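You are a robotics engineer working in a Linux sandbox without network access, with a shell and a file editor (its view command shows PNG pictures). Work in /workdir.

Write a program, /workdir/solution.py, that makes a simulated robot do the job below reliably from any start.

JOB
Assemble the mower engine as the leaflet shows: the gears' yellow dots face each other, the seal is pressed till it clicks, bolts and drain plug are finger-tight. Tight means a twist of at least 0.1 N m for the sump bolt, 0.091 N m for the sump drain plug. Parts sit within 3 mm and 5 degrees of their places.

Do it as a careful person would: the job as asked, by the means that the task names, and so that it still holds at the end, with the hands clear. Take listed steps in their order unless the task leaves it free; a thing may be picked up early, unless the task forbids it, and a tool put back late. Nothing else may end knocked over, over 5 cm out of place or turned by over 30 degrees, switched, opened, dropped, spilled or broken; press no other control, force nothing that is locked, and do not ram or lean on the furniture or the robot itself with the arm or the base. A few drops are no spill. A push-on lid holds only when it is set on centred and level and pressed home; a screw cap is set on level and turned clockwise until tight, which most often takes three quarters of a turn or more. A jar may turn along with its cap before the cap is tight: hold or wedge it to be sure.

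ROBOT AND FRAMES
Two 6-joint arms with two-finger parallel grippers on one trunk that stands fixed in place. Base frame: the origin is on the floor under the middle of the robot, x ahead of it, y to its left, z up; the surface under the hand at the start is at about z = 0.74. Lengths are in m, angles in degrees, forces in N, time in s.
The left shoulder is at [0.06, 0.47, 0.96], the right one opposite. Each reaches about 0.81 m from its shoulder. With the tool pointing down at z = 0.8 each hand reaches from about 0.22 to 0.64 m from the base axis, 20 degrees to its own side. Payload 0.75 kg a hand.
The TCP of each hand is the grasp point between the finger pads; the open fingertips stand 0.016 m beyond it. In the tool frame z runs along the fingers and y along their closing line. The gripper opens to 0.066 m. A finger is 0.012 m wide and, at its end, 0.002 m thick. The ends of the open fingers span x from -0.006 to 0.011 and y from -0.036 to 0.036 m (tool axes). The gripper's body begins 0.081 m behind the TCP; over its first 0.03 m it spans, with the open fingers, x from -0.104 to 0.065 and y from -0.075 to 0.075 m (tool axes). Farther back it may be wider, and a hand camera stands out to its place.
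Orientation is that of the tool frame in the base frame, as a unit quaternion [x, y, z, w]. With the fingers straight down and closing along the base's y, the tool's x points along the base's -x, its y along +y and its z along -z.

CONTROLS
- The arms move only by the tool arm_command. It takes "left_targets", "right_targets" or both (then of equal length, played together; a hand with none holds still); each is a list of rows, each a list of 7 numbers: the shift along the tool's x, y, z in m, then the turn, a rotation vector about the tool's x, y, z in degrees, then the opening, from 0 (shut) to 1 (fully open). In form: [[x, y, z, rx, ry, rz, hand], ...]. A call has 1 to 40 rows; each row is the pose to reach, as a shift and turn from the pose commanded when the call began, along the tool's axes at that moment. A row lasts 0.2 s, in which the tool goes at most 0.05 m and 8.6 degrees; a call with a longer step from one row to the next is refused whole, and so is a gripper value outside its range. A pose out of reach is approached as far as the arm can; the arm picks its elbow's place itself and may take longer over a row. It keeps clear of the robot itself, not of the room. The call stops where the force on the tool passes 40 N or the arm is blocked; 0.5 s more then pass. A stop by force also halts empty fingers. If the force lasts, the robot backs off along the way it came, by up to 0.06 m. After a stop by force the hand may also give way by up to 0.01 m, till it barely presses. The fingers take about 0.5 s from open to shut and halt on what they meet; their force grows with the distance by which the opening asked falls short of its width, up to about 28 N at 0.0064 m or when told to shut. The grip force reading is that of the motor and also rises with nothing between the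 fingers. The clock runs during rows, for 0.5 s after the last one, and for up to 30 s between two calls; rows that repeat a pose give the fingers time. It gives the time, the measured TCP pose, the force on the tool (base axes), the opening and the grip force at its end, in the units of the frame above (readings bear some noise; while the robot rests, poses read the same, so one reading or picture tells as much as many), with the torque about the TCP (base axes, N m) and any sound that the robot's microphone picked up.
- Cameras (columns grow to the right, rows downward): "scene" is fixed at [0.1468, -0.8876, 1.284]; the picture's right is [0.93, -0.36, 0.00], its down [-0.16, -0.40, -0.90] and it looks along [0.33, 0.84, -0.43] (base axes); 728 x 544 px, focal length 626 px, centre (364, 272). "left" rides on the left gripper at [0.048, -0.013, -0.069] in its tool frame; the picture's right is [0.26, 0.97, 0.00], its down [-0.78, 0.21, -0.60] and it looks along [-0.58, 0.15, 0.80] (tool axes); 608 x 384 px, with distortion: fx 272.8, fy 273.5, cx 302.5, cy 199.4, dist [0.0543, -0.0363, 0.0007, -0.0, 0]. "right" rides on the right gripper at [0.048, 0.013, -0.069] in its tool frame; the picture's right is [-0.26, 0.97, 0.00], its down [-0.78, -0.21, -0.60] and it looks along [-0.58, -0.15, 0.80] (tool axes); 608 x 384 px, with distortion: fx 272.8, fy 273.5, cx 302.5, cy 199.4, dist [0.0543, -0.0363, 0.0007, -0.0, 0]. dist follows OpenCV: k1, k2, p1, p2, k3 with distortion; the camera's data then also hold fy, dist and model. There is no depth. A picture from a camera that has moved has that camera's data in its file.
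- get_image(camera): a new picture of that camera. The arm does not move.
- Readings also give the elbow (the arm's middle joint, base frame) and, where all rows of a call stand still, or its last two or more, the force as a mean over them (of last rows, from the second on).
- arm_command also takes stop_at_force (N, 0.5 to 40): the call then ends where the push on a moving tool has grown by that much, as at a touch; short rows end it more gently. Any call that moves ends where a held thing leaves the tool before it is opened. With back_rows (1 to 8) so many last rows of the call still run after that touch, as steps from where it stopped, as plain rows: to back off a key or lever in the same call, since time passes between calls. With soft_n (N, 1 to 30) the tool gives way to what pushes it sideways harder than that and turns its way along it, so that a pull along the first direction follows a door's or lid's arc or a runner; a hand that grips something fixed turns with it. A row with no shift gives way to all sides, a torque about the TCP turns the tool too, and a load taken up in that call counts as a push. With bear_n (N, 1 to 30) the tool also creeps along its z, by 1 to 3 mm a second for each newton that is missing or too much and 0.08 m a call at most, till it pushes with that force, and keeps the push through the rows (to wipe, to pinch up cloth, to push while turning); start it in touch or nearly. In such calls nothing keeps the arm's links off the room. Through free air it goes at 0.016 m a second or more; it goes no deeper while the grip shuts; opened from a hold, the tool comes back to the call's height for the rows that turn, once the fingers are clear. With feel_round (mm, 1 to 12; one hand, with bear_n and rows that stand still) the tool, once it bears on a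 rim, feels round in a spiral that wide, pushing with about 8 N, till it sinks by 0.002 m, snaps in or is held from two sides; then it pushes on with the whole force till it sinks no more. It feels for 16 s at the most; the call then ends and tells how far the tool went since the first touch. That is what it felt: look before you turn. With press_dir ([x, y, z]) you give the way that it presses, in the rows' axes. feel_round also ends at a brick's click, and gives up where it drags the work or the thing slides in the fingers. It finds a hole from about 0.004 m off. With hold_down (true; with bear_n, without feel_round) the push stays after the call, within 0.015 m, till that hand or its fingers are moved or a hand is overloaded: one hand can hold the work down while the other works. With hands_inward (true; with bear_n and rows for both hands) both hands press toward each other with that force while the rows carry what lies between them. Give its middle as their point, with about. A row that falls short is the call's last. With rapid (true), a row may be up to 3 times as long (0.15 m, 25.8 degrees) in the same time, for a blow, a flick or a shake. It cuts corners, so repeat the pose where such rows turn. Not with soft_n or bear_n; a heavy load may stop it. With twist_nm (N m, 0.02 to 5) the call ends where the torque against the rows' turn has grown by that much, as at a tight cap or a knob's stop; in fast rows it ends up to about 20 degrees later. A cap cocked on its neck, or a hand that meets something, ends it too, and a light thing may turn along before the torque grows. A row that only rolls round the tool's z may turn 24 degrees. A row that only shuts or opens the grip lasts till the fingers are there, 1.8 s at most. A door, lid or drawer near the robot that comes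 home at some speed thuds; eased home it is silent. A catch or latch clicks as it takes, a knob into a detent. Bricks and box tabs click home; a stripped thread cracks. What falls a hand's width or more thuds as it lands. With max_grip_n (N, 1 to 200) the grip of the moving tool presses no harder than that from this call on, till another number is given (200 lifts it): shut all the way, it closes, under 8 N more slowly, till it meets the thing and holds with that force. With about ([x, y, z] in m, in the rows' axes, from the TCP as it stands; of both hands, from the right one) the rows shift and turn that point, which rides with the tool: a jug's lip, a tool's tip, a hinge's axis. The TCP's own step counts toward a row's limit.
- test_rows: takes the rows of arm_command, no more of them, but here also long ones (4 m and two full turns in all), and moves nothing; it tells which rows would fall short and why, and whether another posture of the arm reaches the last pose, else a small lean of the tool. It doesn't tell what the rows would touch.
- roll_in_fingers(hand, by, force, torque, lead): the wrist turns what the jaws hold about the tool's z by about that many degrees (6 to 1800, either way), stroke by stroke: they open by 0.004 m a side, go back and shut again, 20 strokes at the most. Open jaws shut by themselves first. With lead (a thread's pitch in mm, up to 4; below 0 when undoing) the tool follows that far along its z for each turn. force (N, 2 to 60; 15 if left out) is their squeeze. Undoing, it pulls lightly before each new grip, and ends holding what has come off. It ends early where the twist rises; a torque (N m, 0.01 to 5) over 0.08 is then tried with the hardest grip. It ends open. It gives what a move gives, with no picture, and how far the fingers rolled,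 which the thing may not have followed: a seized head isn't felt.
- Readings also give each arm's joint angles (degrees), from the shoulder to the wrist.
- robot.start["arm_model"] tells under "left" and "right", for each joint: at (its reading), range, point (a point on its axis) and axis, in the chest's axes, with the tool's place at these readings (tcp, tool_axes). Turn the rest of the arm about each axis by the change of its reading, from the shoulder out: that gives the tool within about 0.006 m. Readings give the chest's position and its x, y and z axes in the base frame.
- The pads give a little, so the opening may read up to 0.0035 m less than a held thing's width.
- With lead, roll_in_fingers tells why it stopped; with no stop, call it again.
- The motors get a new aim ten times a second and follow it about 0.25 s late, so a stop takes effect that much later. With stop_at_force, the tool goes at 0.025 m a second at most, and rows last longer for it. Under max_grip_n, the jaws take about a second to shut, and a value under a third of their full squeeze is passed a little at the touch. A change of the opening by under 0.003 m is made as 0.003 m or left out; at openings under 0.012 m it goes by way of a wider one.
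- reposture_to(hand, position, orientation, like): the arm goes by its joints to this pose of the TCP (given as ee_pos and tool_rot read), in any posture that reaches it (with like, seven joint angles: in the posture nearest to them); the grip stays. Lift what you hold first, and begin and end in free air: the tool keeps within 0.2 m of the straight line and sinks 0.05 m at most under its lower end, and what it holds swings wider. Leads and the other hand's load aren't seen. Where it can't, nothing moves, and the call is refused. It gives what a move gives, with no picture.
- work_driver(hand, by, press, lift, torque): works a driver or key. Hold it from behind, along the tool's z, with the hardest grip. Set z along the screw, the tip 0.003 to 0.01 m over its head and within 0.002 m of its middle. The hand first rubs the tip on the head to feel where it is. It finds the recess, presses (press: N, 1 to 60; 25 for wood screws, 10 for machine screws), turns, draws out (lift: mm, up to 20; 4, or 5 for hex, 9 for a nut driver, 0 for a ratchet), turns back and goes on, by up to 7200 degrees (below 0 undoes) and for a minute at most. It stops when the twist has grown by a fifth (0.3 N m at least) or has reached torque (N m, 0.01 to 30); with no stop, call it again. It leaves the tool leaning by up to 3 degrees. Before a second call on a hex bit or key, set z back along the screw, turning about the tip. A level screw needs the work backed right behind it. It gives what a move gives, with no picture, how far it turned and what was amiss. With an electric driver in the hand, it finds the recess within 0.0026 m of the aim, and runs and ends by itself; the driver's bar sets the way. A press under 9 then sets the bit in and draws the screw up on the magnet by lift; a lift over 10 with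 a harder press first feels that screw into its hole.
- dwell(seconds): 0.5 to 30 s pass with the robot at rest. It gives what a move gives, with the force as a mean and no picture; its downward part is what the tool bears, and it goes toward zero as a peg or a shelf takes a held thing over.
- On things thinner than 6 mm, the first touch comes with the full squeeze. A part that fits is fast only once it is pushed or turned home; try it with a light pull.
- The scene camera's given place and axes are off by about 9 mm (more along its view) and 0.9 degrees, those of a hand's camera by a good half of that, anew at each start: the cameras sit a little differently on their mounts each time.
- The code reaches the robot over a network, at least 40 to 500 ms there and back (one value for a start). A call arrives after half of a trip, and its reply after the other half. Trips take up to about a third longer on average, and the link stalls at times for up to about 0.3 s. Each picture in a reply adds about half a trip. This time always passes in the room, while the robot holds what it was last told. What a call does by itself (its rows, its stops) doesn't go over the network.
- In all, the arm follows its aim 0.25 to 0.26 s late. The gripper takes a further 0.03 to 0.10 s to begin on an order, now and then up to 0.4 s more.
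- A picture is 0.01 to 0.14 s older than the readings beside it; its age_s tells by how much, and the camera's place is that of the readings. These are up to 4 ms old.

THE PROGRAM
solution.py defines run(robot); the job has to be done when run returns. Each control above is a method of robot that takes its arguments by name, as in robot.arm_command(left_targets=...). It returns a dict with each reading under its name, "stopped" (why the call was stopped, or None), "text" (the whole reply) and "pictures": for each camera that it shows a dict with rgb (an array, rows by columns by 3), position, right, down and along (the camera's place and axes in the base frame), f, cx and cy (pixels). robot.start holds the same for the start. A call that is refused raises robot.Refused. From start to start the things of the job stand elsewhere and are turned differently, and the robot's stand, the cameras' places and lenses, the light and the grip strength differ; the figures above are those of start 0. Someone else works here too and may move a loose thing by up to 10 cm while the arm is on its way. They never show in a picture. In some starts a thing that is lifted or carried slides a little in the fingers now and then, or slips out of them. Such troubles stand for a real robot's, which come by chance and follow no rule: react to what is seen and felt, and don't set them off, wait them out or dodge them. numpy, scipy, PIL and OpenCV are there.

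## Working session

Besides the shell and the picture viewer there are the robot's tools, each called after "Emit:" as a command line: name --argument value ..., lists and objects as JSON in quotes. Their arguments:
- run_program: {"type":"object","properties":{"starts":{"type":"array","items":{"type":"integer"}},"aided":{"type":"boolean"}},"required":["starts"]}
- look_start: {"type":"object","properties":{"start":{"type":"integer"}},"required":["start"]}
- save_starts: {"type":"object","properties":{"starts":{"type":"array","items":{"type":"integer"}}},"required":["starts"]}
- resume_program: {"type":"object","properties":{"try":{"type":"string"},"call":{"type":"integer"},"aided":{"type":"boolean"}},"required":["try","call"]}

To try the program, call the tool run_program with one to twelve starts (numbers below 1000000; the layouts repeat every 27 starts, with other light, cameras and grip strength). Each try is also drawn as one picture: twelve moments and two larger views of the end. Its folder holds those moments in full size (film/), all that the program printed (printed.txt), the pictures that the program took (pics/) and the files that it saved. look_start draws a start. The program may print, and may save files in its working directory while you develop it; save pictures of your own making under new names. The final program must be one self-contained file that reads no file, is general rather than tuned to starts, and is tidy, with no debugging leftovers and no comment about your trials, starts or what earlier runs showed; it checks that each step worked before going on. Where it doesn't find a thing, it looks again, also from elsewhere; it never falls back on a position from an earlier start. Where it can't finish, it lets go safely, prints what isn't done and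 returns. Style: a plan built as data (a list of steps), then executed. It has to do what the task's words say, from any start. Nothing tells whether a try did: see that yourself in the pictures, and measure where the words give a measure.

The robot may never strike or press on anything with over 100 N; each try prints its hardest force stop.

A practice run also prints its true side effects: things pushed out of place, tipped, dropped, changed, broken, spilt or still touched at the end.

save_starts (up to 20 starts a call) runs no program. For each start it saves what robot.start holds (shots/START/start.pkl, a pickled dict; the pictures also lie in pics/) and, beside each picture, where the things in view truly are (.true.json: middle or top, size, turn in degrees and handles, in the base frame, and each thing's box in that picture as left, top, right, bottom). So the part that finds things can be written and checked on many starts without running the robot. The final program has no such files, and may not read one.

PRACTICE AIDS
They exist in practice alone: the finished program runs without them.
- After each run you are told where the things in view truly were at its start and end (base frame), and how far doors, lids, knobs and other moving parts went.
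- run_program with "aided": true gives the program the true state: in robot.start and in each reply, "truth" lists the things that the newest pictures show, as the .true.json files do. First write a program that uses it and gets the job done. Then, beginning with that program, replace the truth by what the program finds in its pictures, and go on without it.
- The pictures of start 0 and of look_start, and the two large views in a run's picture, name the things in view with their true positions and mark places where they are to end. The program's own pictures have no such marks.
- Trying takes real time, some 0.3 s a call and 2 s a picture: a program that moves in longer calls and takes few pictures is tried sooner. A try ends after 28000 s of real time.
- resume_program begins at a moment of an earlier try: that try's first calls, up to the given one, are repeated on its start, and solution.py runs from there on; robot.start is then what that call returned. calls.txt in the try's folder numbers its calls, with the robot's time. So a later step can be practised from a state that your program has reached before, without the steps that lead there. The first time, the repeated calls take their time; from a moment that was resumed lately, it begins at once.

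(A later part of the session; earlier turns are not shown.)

```bash
cd /workdir; wc -l dev/src/*.py dev/*.py
```

```text
   198 dev/src/a_base.py
   191 dev/src/b_camera.py
   213 dev/src/c_arm.py
    30 dev/src/d_survey.py
   257 dev/src/e_shapes.py
   175 dev/src/f_fit.py
   238 dev/src/g_find.py
   128 dev/src/h_room.py
    91 dev/src/i_plan.py
   220 dev/src/j_shop.py
    86 dev/ba0.py
    20 dev/cal_runs.py
    24 dev/cam.py
    29 dev/circ.py
    38 dev/cu.py
    20 dev/fit0.py
    28 dev/fit1.py
    28 dev/fit2.py
    53 dev/fit3.py
    37 dev/kin.py
   110 dev/lib.py
    17 dev/mont.py
    47 dev/pick_survey.py
    15 dev/plot.py
    12 dev/show.py
    32 dev/t_cal.py
    35 dev/t_cal2.py
     9 dev/t_chk.py
    30 dev/t_col.py
    29 dev/t_dim.py
    35 dev/t_dim2.py
    22 dev/t_find.py
    24 dev/t_fix.py
    19 dev/t_grip.py
    12 dev/t_servo.py
    11 dev/t_spring.py
    36 dev/x0.py
    36 dev/x_servo.py
    37 dev/x_servo2.py
    22 dev/x_servo3.py
     8 dev/x_survey.py
  2702 total
```

```bash
cd /workdir; cat dev/src/a_base.py dev/src/b_camera.py
```

```text
"""Assembles the bottom end of a mower engine as its leaflet shows.

The robot first calibrates both arms on the grain of the bench and maps the parts by fitting
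edge models to its hand cameras' pictures. Then it works through PLAN. Each part is looked at
again before it is taken, measured in the fingers, set in and checked on its seat.

Lengths are in metres and angles in radians, but for the shapes, which are drawn in millimetres.
Poses are 4 x 4 matrices in the robot's base frame.
"""
import copy
import functools
import itertools
from collections import namedtuple

import cv2
import numpy as np
from scipy.spatial.transform import Rotation

MM = 1e-3
DEG = np.pi / 180
BENCH = 0.74
UP = np.array([0.0, 0.0, 1.0])


class Trouble(Exception):
    """A step did not go as it should."""


# ---------------------------------------------------------------------------- geometry

def rot_x(a):
    c, s = np.cos(a), np.sin(a)
    return np.array([[1, 0, 0], [0, c, -s], [0, s, c]])


def rot_y(a):
    c, s = np.cos(a), np.sin(a)
    return np.array([[c, 0, s], [0, 1, 0], [-s, 0, c]])


def rot_z(a):
    c, s = np.cos(a), np.sin(a)
    return np.array([[c, -s, 0], [s, c, 0], [0, 0, 1]])


def rot(vector):
    return cv2.Rodrigues(np.asarray(vector, float))[0]


def rotvec(matrix):
    return Rotation.from_matrix(matrix).as_rotvec()


def pose(position=(0, 0, 0), rotation=None):
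    T = np.eye(4)
    T[:3, 3] = position
    if rotation is not None:
        T[:3, :3] = rotation
    return T


def inverse(T):
    return pose(-T[:3, :3].T @ T[:3, 3], T[:3, :3].T)


def carry(T, points):
    return np.asarray(points) @ T[:3, :3].T + T[:3, 3]


def shifted(T, by):
    return pose(T[:3, 3] + by, T[:3, :3])


def nudged(T, step):
    """T moved by step[:3] and turned about its own origin by step[3:], in base axes."""
    return pose(T[:3, 3] + step[:3], rot(step[3:]) @ T[:3, :3])


def turned(T, rotation, point):
    """T turned about a point."""
    return pose(point + rotation @ (T[:3, 3] - point), rotation @ T[:3, :3])


def gap(A, B):
    """The nudge that takes A to B."""
    return np.r_[B[:3, 3] - A[:3, 3], rotvec(B[:3, :3] @ A[:3, :3].T)]


def norm(v):
    return np.linalg.norm(v, axis=-1)


def unit(v):
    return v / np.maximum(norm(v), 1e-12)[..., None]


def wrap(a, period=2 * np.pi):
    return (a + period / 2) % period - period / 2


def bearing(v):
    return np.arctan2(v[1], v[0])


def level(a):
    return np.array([np.cos(a), np.sin(a), 0.0])


def lean(T):
    return np.arccos(np.clip(T[2, 2], -1, 1))


def righting(axis, to=UP):
    """The smallest rotation that takes axis to another direction."""
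    normal = np.cross(axis, to)
    return rot(unit(normal) * np.arctan2(norm(normal), axis @ to))


def tool_axes(heading, pitch=0.0):
    """Fingers down, the camera facing along heading, the tips swung that way by pitch."""
    return rot_z(heading) @ rot_y(-pitch) @ np.diag([-1.0, 1.0, -1.0])


# ---------------------------------------------------------------------------- kinematics

class Chain:
    """The six joints of one arm: waist, shoulder, elbow, forearm roll, wrist, tool roll."""

    UPPER, BEND, FORE, HAND = np.hypot(0.3, 0.06), np.arctan2(0.06, 0.3), 0.3, 0.1997
    FLANGE = np.array([[0.0, 0, 1], [0, 1, 0], [-1, 0, 0]])
    LOW = np.array([-170, -95, 22, -150, 9, -168]) * DEG
    HIGH = np.array([170, 70, 165, 150, 120, 168]) * DEG

    def __init__(self, side, shoulder):
        self.side, self.shoulder = side, shoulder

    def links(self, q, longer=(0.0, 0.0)):
        """The tool's pose, and each joint's axis and a point on it."""
        s = self.side
        waist = rot_z(s * q[0])
        elbow = self.shoulder + (waist @ rot_y(q[1] + self.BEND))[:, 2] * (self.UPPER + longer[0])
        fore = waist @ rot_y(q[1] + q[2] - np.pi / 2)
        wrist = elbow + fore[:, 0] * (self.FORE + longer[1])
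        rolled = fore @ rot_x(s * q[3])
        hand = rolled @ rot_y(q[4]) @ rot_x(s * q[5])
        axes = np.array([s * UP, waist[:, 1], waist[:, 1], s * fore[:, 0], rolled[:, 1], s * hand[:, 0]])
        points = np.array([self.shoulder, self.shoulder, elbow, wrist, wrist, wrist])
        return pose(wrist + hand[:, 0] * self.HAND, hand @ self.FLANGE), axes, points

    def forward(self, q):
        return self.links(q)[0]

    def jacobian(self, q, point=None):
        T, axes, points = self.links(q)
        return np.vstack([np.cross(axes, (T[:3, 3] if point is None else point) - points).T, axes.T])

    def weight(self, q, burden=0.0):
        """The torque on each joint of the arm's own weight, and of so many kilograms in its fingers."""
        T, axes, points = self.links(q)
        torque = np.zeros(6)
        for mass, centre, joints in ((0.8, (points[1] + points[2]) / 2, 2), (0.6, (points[2] + points[3]) / 2, 3),
                                     (0.7, carry(T, [-0.01, 0, -0.12]), 6), (burden, carry(T, [0, 0, 0.01]), 6)):
            arm = centre - points
            torque[:joints] += (9.81 * mass * (axes[:, 1] * arm[:, 0] - axes[:, 0] * arm[:, 1]))[:joints]
        return torque

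    def backward(self, T):
        """The joint angles for a pose or a stack of poses, elbow up; not numbers out of reach."""
        w = T[..., :3, 3] - T[..., :3, 2] * self.HAND - self.shoulder
        d = np.where((norm(w) > 0.1) & (norm(w) < self.UPPER + self.FORE), norm(w), np.nan)
        heading = np.arctan2(w[..., 1], w[..., 0])
        at_shoulder = np.arccos((self.UPPER ** 2 + d * d - self.FORE ** 2) / (2 * self.UPPER * d))
        at_elbow = np.arccos((self.UPPER ** 2 + self.FORE ** 2 - d * d) / (2 * self.UPPER * self.FORE))
        shoulder = np.arctan2(norm(w[..., :2]), w[..., 2]) - at_shoulder - self.BEND
        elbow = np.pi - at_elbow + self.BEND
        c, s, dip = np.cos(heading), np.sin(heading), shoulder + elbow - np.pi / 2
        fore = np.stack([c * np.cos(dip), s * np.cos(dip), -np.sin(dip), -s, c, 0 * c,
                         c * np.sin(dip), s * np.sin(dip), np.cos(dip)], -1).reshape(*d.shape, 3, 3)
        M = fore @ T[..., :3, :3] @ self.FLANGE.T
        return np.stack([self.side * heading, shoulder, elbow, self.side * np.arctan2(M[..., 1, 0], -M[..., 2, 0]),
                         np.arccos(np.clip(M[..., 0, 0], -1, 1)), self.side * np.arctan2(M[..., 0, 1], M[..., 0, 2])], -1)

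    def leeway(self, q):
        """How far the joint nearest to the end of its range is from it."""
        return np.nan_to_num(np.minimum(q - self.LOW, self.HIGH - q).min(-1), nan=-1.0)

    def from_reply(self, reply, hand):
        """Joint angles that fit all of a reply's rounded readings best."""
        q = np.array(reply[hand + '_joint angles'])[[0, 1, 3, 4, 5, 6]] * DEG
        read = pose(reply[hand + '_ee_pos'], Rotation.from_quat(reply[hand + '_tool_rot']).as_matrix())
        T, _, points = self.links(q)
        at_elbow = self.jacobian(q, points[2])[:3] * [1, 1, 0, 0, 0, 0]
        scale = np.repeat([1e4, 8e2], 3)
        A = np.vstack([self.jacobian(q) * scale[:, None], at_elbow * 1e4, np.eye(6) * 1.6e3])
        b = np.r_[gap(T, read) * scale, (reply[hand + '_elbow'] - points[2]) * 1e4, np.zeros(6)]
        return q + np.linalg.lstsq(A, b, rcond=None)[0]


# ---------------------------------------------------------------------------- cameras

class View:
    """A picture with its camera's lens and pose."""

    def __init__(self, picture):
        self.rgb = np.ascontiguousarray(picture['rgb'], np.uint8)
        u, _, vt = np.linalg.svd(np.c_[picture['right'], picture['down'], picture['along']])
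        self.T = pose(picture['position'], u @ vt)
        self.focal = np.array([picture['f'], picture.get('fy', picture['f'])], float) * 1.0027
        self.centre = np.array([picture['cx'] - 0.5, picture['cy']], float)
        self.dist = np.array(picture.get('dist', np.zeros(5)), float)
        self.arm = self.q = self.tool = self.width = self.hidden = None

    @property
    def eye(self):
        return self.T[:3, 3]

    def project(self, points):
        c = (points - self.eye) @ self.T[:3, :3]
        z = np.maximum(c[..., 2], 1e-4)
        x, y = np.clip(c[..., 0] / z, -6, 6), np.clip(c[..., 1] / z, -6, 6)
        k1, k2, p1, p2, _ = self.dist
        r2 = np.minimum(x * x + y * y, 2.2)
        k = 1 + r2 * (k1 + k2 * r2)
        return np.stack([x * k + 2 * p1 * x * y + p2 * (r2 + 2 * x * x),
                         y * k + 2 * p2 * x * y + p1 * (r2 + 2 * y * y)], -1) * self.focal + self.centre

    def hide(self, bodies, margin=3):
        """Marks the pixels that these convex bodies, given by their corners, cover."""
        self.hidden = np.zeros(self.rgb.shape[:2], np.uint8)
        for corners in bodies:
            between = corners[:, None, None] + (corners[None] - corners[:, None])[:, :, None] * np.linspace(0, 1, 7)[:, None]
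            ahead = between[(between - self.eye) @ self.T[:3, 2] > 0.01]
            cv2.fillConvexPoly(self.hidden, cv2.convexHull(np.round(self.project(ahead)).astype(np.int32)), 1)
        self.hidden = cv2.dilate(self.hidden, np.ones((2 * margin + 1,) * 2, np.uint8))

    def sees(self, uv, margin=2):
        """Which pixels lie in the picture and clear of the fingers."""
        rows, cols = self.rgb.shape[:2]
        u, v = uv[..., 0], uv[..., 1]
        inside = (u > margin) & (v > margin) & (u < cols - 1 - margin) & (v < rows - 1 - margin)
        if self.hidden is not None:
            inside &= self.hidden[np.clip(v + 0.5, 0, rows - 1).astype(int), np.clip(u + 0.5, 0, cols - 1).astype(int)] == 0
        return inside

    def tint(self, rgb):
        """Brightness and chroma against those of the bench."""
        return log_colour(rgb) - self.arm.wood

    def plan_view(self, corner, shape, cell, height=BENCH):
        """The picture laid on a level plane, rows along x and columns along y, and where it is valid."""
        grid = np.empty((*shape, 3), np.float32)
        grid[..., 0] = (corner[0] + np.arange(shape[0]) * cell)[:, None]
        grid[..., 1] = (corner[1] + np.arange(shape[1]) * cell)[None]
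        grid[..., 2] = height
        uv = self.project(grid).astype(np.float32)
        return cv2.remap(self.rgb, uv[..., 0], uv[..., 1], cv2.INTER_LINEAR), self.sees(uv)


def sample(image, uv):
    """The image's values at subpixel places."""
    flat = np.asarray(uv, np.float32).reshape(-1, 2)
    count = len(flat)
    flat = np.vstack([flat, np.zeros((-count % 512 if count else 512, 2), np.float32)]).reshape(-1, 512, 2)
    values = cv2.remap(image, flat, None, cv2.INTER_LINEAR, borderMode=cv2.BORDER_REPLICATE)
    return values.reshape(-1, *image.shape[2:])[:count].reshape(*uv.shape[:-1], *image.shape[2:])


def log_colour(rgb):
    """Logs of the ratios of red to green and of green to blue, and of the brightness."""
    return np.log(np.asarray(rgb, np.float32) + 4) @ np.array([[1, 0, 0.3], [-1, 1, 0.5], [0, -1, 0.2]], np.float32)


# ---------------------------------------------------------------------------- calibration

def wood_colour(views):
    """The colour of the bench as one camera renders it."""
    seen = [log_colour(top[valid]) for top, valid in (v.plan_view((0.32, -0.25), (70, 150), 4 * MM) for v in views)]
    seen = np.vstack(seen)
    return np.median(seen[seen[:, 0] > np.median(seen[:, 0])], axis=0)


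def grain_marks(view):
    """Marks in the bench's grain: rough places, rays in the camera's frame and descriptors."""
    cell, size = 0.8 * MM, 720
    corner = view.eye[:2] + view.T[:2, 2] * 0.1 - cell * size / 2
    top, valid = view.plan_view(corner, (size, size), cell)
    woody = valid & (view.tint(cv2.blur(top, (5, 5)))[..., 0] > -0.17)
    weight = woody.astype(np.float32)
    grey = np.log(cv2.cvtColor(top, cv2.COLOR_RGB2GRAY).astype(np.float32) + 8)
    grey = (grey - cv2.blur(grey * weight, (41, 41)) / (cv2.blur(weight, (41, 41)) + 1e-3)) * weight
    grey = np.clip(128 + 350 * grey, 0, 255).astype(np.uint8)
    sift = cv2.SIFT_create(1200, contrastThreshold=0.015, edgeThreshold=8)
    inner = (cv2.blur(weight, (13, 13)) > 0.93).astype(np.uint8)
    marks = list({k.pt: k for k in sift.detect(grey, inner)}.values())
    if len(marks) < 20:
        return None
    for k in marks:
        k.angle = 0
    marks, descriptors = sift.compute(grey, marks)
    places = corner + (np.array([k.pt[::-1] for k in marks]) - 0.25) * cell
    rays = (np.c_[places, np.full(len(places), BENCH)] - view.eye) @ view.T[:3, :3]
    return places.astype(np.float32), rays / rays[:, 2:], descriptors


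def match_marks(a, b):
    """The rays to the marks that two pictures share, or None."""
    cost = (a[2] ** 2).sum(1)[:, None] + (b[2] ** 2).sum(1)[None] - 2 * a[2] @ b[2].T
    for axis in (0, 1):
        cost[np.abs(a[0][:, None, axis] - b[0][None, :, axis]) > 0.09] = 1e9
    rows, best = np.arange(len(cost)), cost.argmin(1)
    first = cost[rows, best]
    cost[rows, best] = 1e9
    good = np.flatnonzero((first < 0.62 * cost.min(1)) & (first < 1e8))
    if len(good) < 14:
        return None
    _, agree = cv2.findHomography(a[0][good] / MM, b[0][best[good]] / MM, cv2.RANSAC, 1.2)
    if agree is None or agree.sum() < 14:
        return None
    good = good[agree[:, 0] > 0]
    good = good[::1 + len(good) // 90]
    return a[1][good], b[1][best[good]]


def on_bench(T, rays):
    """Where rays meet the bench, how that changes with the camera's pose, and a pixel's size there."""
    d = rays @ T[:3, :3].T
    arm = d * ((BENCH - T[2, 3]) / d[:, 2:])
    slide = np.concatenate([np.broadcast_to(np.eye(2), (len(d), 2, 2)), -(d[:, :2] / d[:, 2:])[..., None]], 2)
    pixel = norm(arm) ** 1.5 / np.sqrt(T[2, 3] - BENCH) / 273
    return T[:2, 3] + arm[:, :2], np.concatenate([slide, np.cross(arm[:, None], slide)], 2), pixel


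def shared_marks(views):
    """For each two pictures that overlap, the rays to the marks that they share."""
    marks = [grain_marks(v) for v in views]
    pairs = {}
    for (i, a), (j, b) in itertools.combinations(enumerate(marks), 2):
        if a and b and norm(np.median(a[0], 0) - np.median(b[0], 0)) < 0.27:
            pairs[i, j] = match_marks(a, b)
    return {pair: rays for pair, rays in pairs.items() if rays}


def calibrate(arms, views):
    """Fits the arms' errors so that the marks in the bench's grain fall together in all pictures.

    Returns the median of what the arms' models leave unexplained in the cameras' places.
    """
    for arm in arms:
        arm.wood = wood_colour([v for v in views if v.arm is arm])
    pairs = shared_marks(views)
    count, each = len(views), len(Arm.SPREAD)
    spread = np.tile(Arm.SPREAD, len(arms))
    size = 6 * count + len(spread)
    for loose in (30, 30, 20, 10, 5, 3, 2, 1, 1, 1, 1):
        H, g, left = np.zeros((size, size)), np.zeros(size), []
        for (i, j), (rays_i, rays_j) in pairs.items():
            (Xi, Ji, si), (Xj, Jj, sj) = on_bench(views[i].T, rays_i), on_bench(views[j].T, rays_j)
            miss, noise = Xi - Xj, 0.4 * np.hypot(si, sj)
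            for J, s, k, sign in ((Ji, si, i, 1), (Jj, sj, j, -1)):
                J[:, :, 2] -= sign * miss * (s * s / (si * si + sj * sj) / (views[k].eye[2] - BENCH))[:, None]
            w = 1 / np.hypot(noise, norm(miss) / (1.2 * loose))
            J = (np.concatenate([Ji, -Jj], 2) * w[:, None, None]).reshape(-1, 12)
            at = np.r_[6 * i + np.arange(6), 6 * j + np.arange(6)]
            H[np.ix_(at, at)] += J.T @ J
            g[at] += J.T @ (miss * w[:, None]).ravel()
        for i, v in enumerate(views):
            model = v.arm.camera_pose(v.q)
            slope = np.array([gap(model, v.arm.camera_pose(v.q, v.arm.errors + 1e-4 * e)) for e in np.eye(each)]).T * 1e4
            miss, noise = gap(model, v.T), loose * np.repeat([0.2 * MM, 0.04 * DEG], 3)
            w = 1 / noise / np.sqrt(1 + ((miss / noise) ** 2).sum() / 20)
            J = np.c_[np.eye(6), -slope] * w[:, None]
            at = np.r_[6 * i + np.arange(6), 6 * count + each * arms.index(v.arm) + np.arange(each)]
            H[np.ix_(at, at)] += J.T @ J
            g[at] += J.T @ (miss * w)
            left.append(norm(miss[:3]))
        H[6 * count:, 6 * count:] += np.diag(spread ** -2)
        g[6 * count:] += np.concatenate([arm.errors for arm in arms]) / spread ** 2
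        step = -np.linalg.solve(H, g)
        for i, v in enumerate(views):
            v.T = nudged(v.T, step[6 * i:6 * i + 6])
        for arm, change in zip(arms, step[6 * count:].reshape(len(arms), -1)):
            arm.errors = arm.errors + change
        for i, v in enumerate(views):
            if norm(v.eye - v.arm.camera_pose(v.q)[:3, 3]) > 2 * MM * loose:
                v.arm.place(v)
                pairs = {pair: rays for pair, rays in pairs.items() if i not in pair}
    for v in views:
        v.arm.place(v)
    return np.median(left)
```

```bash
cd /workdir; cat dev/src/c_arm.py dev/src/d_survey.py
```

```text
# ---------------------------------------------------------------------------- arms

OPEN = 66 * MM
FINGER = np.array([(9.0, 0, 15.2), (-0.3, 0, 14.9), (-1.7, 0, 13.2), (8.8, 2.1, 14.2), (-1.2, 2.1, 13.6),
                   (-22.8, 5.9, -45.5), (20, 5, -40), (20.6, 27.7, -44.4), (-14, 24, -45),
                   (-26, 8, -60), (14, 8, -60), (15, 30, -60), (-18, 30, -60)]) * MM


def finger_corners(width):
    """The corners of the two fingers in the tool's frame."""
    return [(FINGER + [0, width / 2, 0]) * [1, side, 1] for side in (1, -1)]


def eased(count):
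    return [t * t * (3 - 2 * t) for t in np.arange(1, count + 1) / count]


class Arm:
    """One arm with its camera. Its poses are true ones, by way of the calibrated errors."""

    # joint zeros, camera's place and turn, give under weight, base's place and lean, link lengths
    SPREAD = np.r_[np.array([0.7, 0.7, 0.7, 4, 3, 2]) * DEG, [5 * MM] * 3, np.array([0.5, 0.5, 0.1]) * DEG,
                   np.array([0.1, 0.15, 0.1]) * DEG, [2 * MM] * 3, [0.3 * DEG] * 2, [1 * MM] * 2]
    # how far a joint trails its aim, how much it gives to a N m, and how its resting place scatters
    PLAY = np.array([0.15, 0.75, 0.38, 0.15, 0.17, 0.15]) * DEG
    GIVE = np.array([0, 0.195, 0.08, 0.5, 0.5, 0]) * DEG
    SPRING = np.array([1.3, 0.26, 0.14, 3, 0.8, 3]) * DEG
    SCATTER = np.array([0.06, 0.1, 0.11, 0.08, 0.13, 0.1]) * DEG

    def __init__(self, robot, hand):
        self.robot, self.hand = robot, hand
        self.side = -1 if hand == 'left' else 1
        self.chain = Chain(self.side, np.array([0.06, -0.47 * self.side, 0.96]))
        self.errors, self.tips, self.wood = np.zeros(len(self.SPREAD)), np.eye(4), None
        self.read(robot.start)
        self.mount = inverse(self.chain.forward(self.q)) @ View(robot.start['pictures'][hand]).T
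        self.aim, self.sure, self.opening, self.burden = self.q.copy(), False, OPEN, 0.0
        self.leads = np.array([-self.PLAY, self.PLAY])

    def read(self, reply):
        self.q = self.chain.from_reply(reply, self.hand)
        self.width = reply[self.hand + '_gripper_width']
        self.force = np.array(reply[self.hand + '_contact_force'])
        return reply

    def hand_pose(self, q, e):
        bent = q + e[:6] + np.r_[0, e[12:14], 0, e[14], 0] * self.chain.weight(q)
        T = turned(self.chain.links(bent, e[20:22])[0], rot([e[18], e[19], 0]), self.chain.shoulder)
        return shifted(T, e[15:18])

    def camera_pose(self, q, errors=None):
        e = self.errors if errors is None else errors
        return self.hand_pose(q, e) @ nudged(self.mount, e[6:12])

    def tool_pose(self, q):
        return self.hand_pose(q, self.errors) @ self.tips

    @property
    def tool(self):
        return self.tool_pose(self.q)

    def joints_for(self, T):
        """The readings at which the tool truly has this pose; None out of reach."""
        q = self.rough_joints(T)
        if self.chain.leeway(q) < -5 * DEG:
            return None
        for _ in range(3):
            q = q + np.linalg.solve(self.chain.jacobian(q + self.errors[:6]), gap(self.tool_pose(q), T))
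        return q if self.chain.leeway(q) > 0 and norm(gap(self.tool_pose(q), T)) < 1e-4 else None

    def rough_joints(self, T):
        moved = T.copy()
        moved[..., :3, 3] -= self.errors[15:18] + T[..., :3, 2] * self.tips[2, 3]
        return self.chain.backward(moved) - self.errors[:6]

    def sag(self, q):
        """The joints give twice as much to a load as to the weight that their motors know of."""
        return -self.GIVE * self.chain.weight(q, 2 * self.burden)

    def rows_between(self, a, b):
        way = gap(self.chain.forward(a), self.chain.forward(b))
        return max(norm(way[:3]) / 0.042, norm(way[3:]) / (7.5 * DEG), 1e-6)

    def bridged(self, aims):
        """These aims, with more between those that are too far apart for one row."""
        return [q for a, b in zip([self.aim, *aims], aims) for q in np.linspace(a, b, int(self.rows_between(a, b) / 1.1) + 2)[1:]]

    def send(self, aims, opening=None, **options):
        """Plays joint aims as rows; says whether all of them ran."""
        aims, opening = self.bridged(aims), self.opening if opening is None else opening
        for first in range(0, len(aims), 40):
            back = inverse(self.chain.forward(self.aim))
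            steps = [back @ self.chain.forward(q) for q in aims[first:first + 40]]
            rows = [[*map(float, T[:3, 3]), *map(float, rotvec(T[:3, :3]) / DEG), float(np.clip(opening / OPEN, 0, 1))]
                    for T in steps]
            self.reply = self.read(self.robot.arm_command(**{self.hand + '_targets': rows}, **options))
            self.aim, self.opening = aims[first:first + 40][-1], opening
            trace(self)  #dev
            if self.reply['stopped'] or 'out of reach' in self.reply['text']:
                self.aim, self.sure = self.q + self.sag(self.q), False
                return False
        return True

    def resume(self):
        """In free air, makes the commanded pose known again."""
        if not self.sure:
            self.aim = self.q + self.sag(self.q)
            T = self.chain.forward(self.aim)
            try:
                self.read(self.robot.reposture_to(hand=self.hand, position=T[:3, 3].tolist(),
                                                  orientation=Rotation.from_matrix(T[:3, :3]).as_quat().tolist()))
                self.sure = True
            except self.robot.Refused:
                pass

    def follow(self, path, extra=0.0, free=True, **options):
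        """Leads the joints through these readings, each by as much as its friction asks."""
        steps = np.diff([self.q, *path], axis=0)
        travel = np.abs(steps).sum(0)
        lead, aims = self.leads.mean(0), []
        for q, step in zip(path, steps):
            lead = np.where((travel > 0.04 * DEG) & (step != 0), np.where(step > 0, self.leads[1], self.leads[0]), lead)
            aims.append(q + self.sag(q) + lead + extra)
        ran = self.send(aims, **options)
        if ran and free:
            short = np.clip(path[-1] - self.q, -0.5 * DEG, 0.5 * DEG) * (travel > 1.5 * DEG)
            self.leads += short * (0.15 * (self.leads == lead) + 0.1)
        return ran

    def paced(self, way, pace):
        """Rows along a close-set way of readings, with a gentle start and end."""
        rows = np.cumsum([0, *map(self.rows_between, way, way[1:])])
        count = int(rows[-1] / pace) + 4
        speeds = np.minimum(np.minimum(np.arange(count), np.arange(count)[::-1]) + 0.7, 3)
        return list(np.array([np.interp(np.cumsum(speeds) / speeds.sum() * rows[-1], rows, joint) for joint in np.transpose(way)]).T)

    def swing(self, q):
        """Goes by the joints to these readings."""
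        return self.follow(self.paced(np.linspace(self.q, q, 20), 1.0) + [q])

    def ladder(self, q):
        """Readings from these straight up, or up by the shoulder where the arm cannot."""
        rungs = [q]
        while len(rungs) < 15:
            higher = self.joints_for(shifted(self.tool_pose(rungs[-1]), UP * 15 * MM))
            steady = higher is not None and np.abs(higher - rungs[-1]).max() < 12 * DEG
            rungs.append(higher if steady else rungs[-1] - np.eye(6)[1] * 1.5 * DEG)
        return rungs

    def line(self, T, speed):
        """The readings along a straight line to this pose, one for each row."""
        start = self.tool
        way = gap(start, T)
        path = [self.joints_for(nudged(start, way * t))
                for t in eased(int(max(norm(way[:3]), norm(way[3:]) * 0.2) / speed / 0.2) + 2)]
        if any(q is None for q in path):
            raise Trouble('the %s arm does not reach' % self.hand)
        return path

    def glide(self, T, speed=0.06, **options):
        return self.follow(self.line(T, speed), **options)

    def settle(self, T, point, slack, tries=10):
        """Trims the pose till it is within slack of T, as seen at a point, by the joints that do it best.

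        The rows of slack weigh a nudge. Returns what is left, in slacks.
        """
        in_tool, extra = carry(inverse(T), point), np.zeros(6)
        for attempt in range(tries + 1):
            here = self.tool @ pose(in_tool)
            miss = slack @ gap(here, T @ pose(in_tool))
            if norm(miss) < 1 or attempt == tries:
                return norm(miss)
            J = slack @ self.chain.jacobian(self.q + self.errors[:6], here[:3, 3])
            options = []
            for chosen in np.array(list(itertools.product((0, 1), repeat=6)))[1:]:
                A = J * chosen
                step = np.linalg.solve(A.T @ A + np.eye(6) / (10 * DEG) ** 2, A.T @ miss)
                options.append((norm(miss - A @ step) ** 2 + ((A * self.SCATTER) ** 2).sum(), step))
            goal = self.q + min(options, key=lambda option: option[0])[1]
            if not self.follow([goal], extra):
                raise Trouble('the %s arm is held up' % self.hand)
            extra += 0.35 * np.clip(goal - self.q, -0.4 * DEG, 0.4 * DEG)

    def bear(self, T, force, rows=4):
        """Leans on what the tool touches at this pose with a straight force."""
        q = self.joints_for(T)
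        if q is None:
            raise Trouble('the %s arm does not reach' % self.hand)
        torque = self.chain.jacobian(q + self.errors[:6])[:3].T @ force
        aim = q + self.sag(q) + self.SPRING * torque + self.PLAY * np.tanh(self.SPRING * torque / self.PLAY)
        return self.send([self.aim + (aim - self.aim) * t for t in eased(rows)] + [aim])

    def relax(self):
        self.bear(self.tool, np.zeros(3), 3)

    def grip(self, opening, squeeze=200):
        self.send([self.aim] * 3, opening, max_grip_n=squeeze)

    def look(self):
        view = View(self.robot.get_image(camera=self.hand)['pictures'][self.hand])
        seen = self.chain.backward(view.T @ inverse(self.mount))
        if np.abs(seen - self.q).max() > 0.06 * DEG:
            self.q = seen
        view.arm, view.q, view.width = self, self.q.copy(), self.width
        return self.place(view)

    def place(self, view):
        view.tool, view.T = self.tool_pose(view.q), self.camera_pose(view.q)
        view.hide([carry(view.tool, corners) for corners in finger_corners(view.width)])
        return view


# ---------------------------------------------------------------------------- survey

# Where the right hand looks from (x, y, z, heading, pitch); the left one mirrors it.
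SURVEY = [(0.31, -0.48, 0.97, -160, -35), (0.58, -0.60, 0.99, -170, -35), (0.56, -0.34, 1.00, -60, -15),
          (0.37, 0.00, 0.94, -80, -20), (0.32, -0.29, 0.93, -60, -35), (0.31, -0.17, 0.95, 10, -25),
          (0.57, -0.18, 0.99, 60, 20), (0.60, -0.55, 0.99, 90, -15), (0.60, -0.46, 0.99, 130, -15),
          (0.51, -0.61, 0.98, 110, -15), (0.32, -0.59, 0.93, 30, -35), (0.31, -0.49, 0.94, 90, -35),
          (0.58, -0.30, 0.97, 180, -35), (0.57, -0.11, 0.95, 180, -35), (0.59, -0.16, 0.99, 170, -35),
          (0.50, -0.01, 0.95, 180, -35), (0.43, -0.03, 0.97, 170, -35)]
PARK = (0.33, -0.52, 1.03, 0, 0)


def station(arm, x, y, z, heading, pitch):
    return arm.chain.backward(pose([x, y * arm.side, z], tool_axes(heading * arm.side * DEG, pitch * DEG)))


def survey(arms):
    """Pictures of the whole bench from both hands."""
    for arm in arms:
        arm.resume()
        arm.swing(station(arm, *PARK))
    views = []
    for arm in arms:
        for place in SURVEY:
            arm.swing(station(arm, *place))
            views.append(arm.look())
        arm.swing(station(arm, *PARK))
    return views
```

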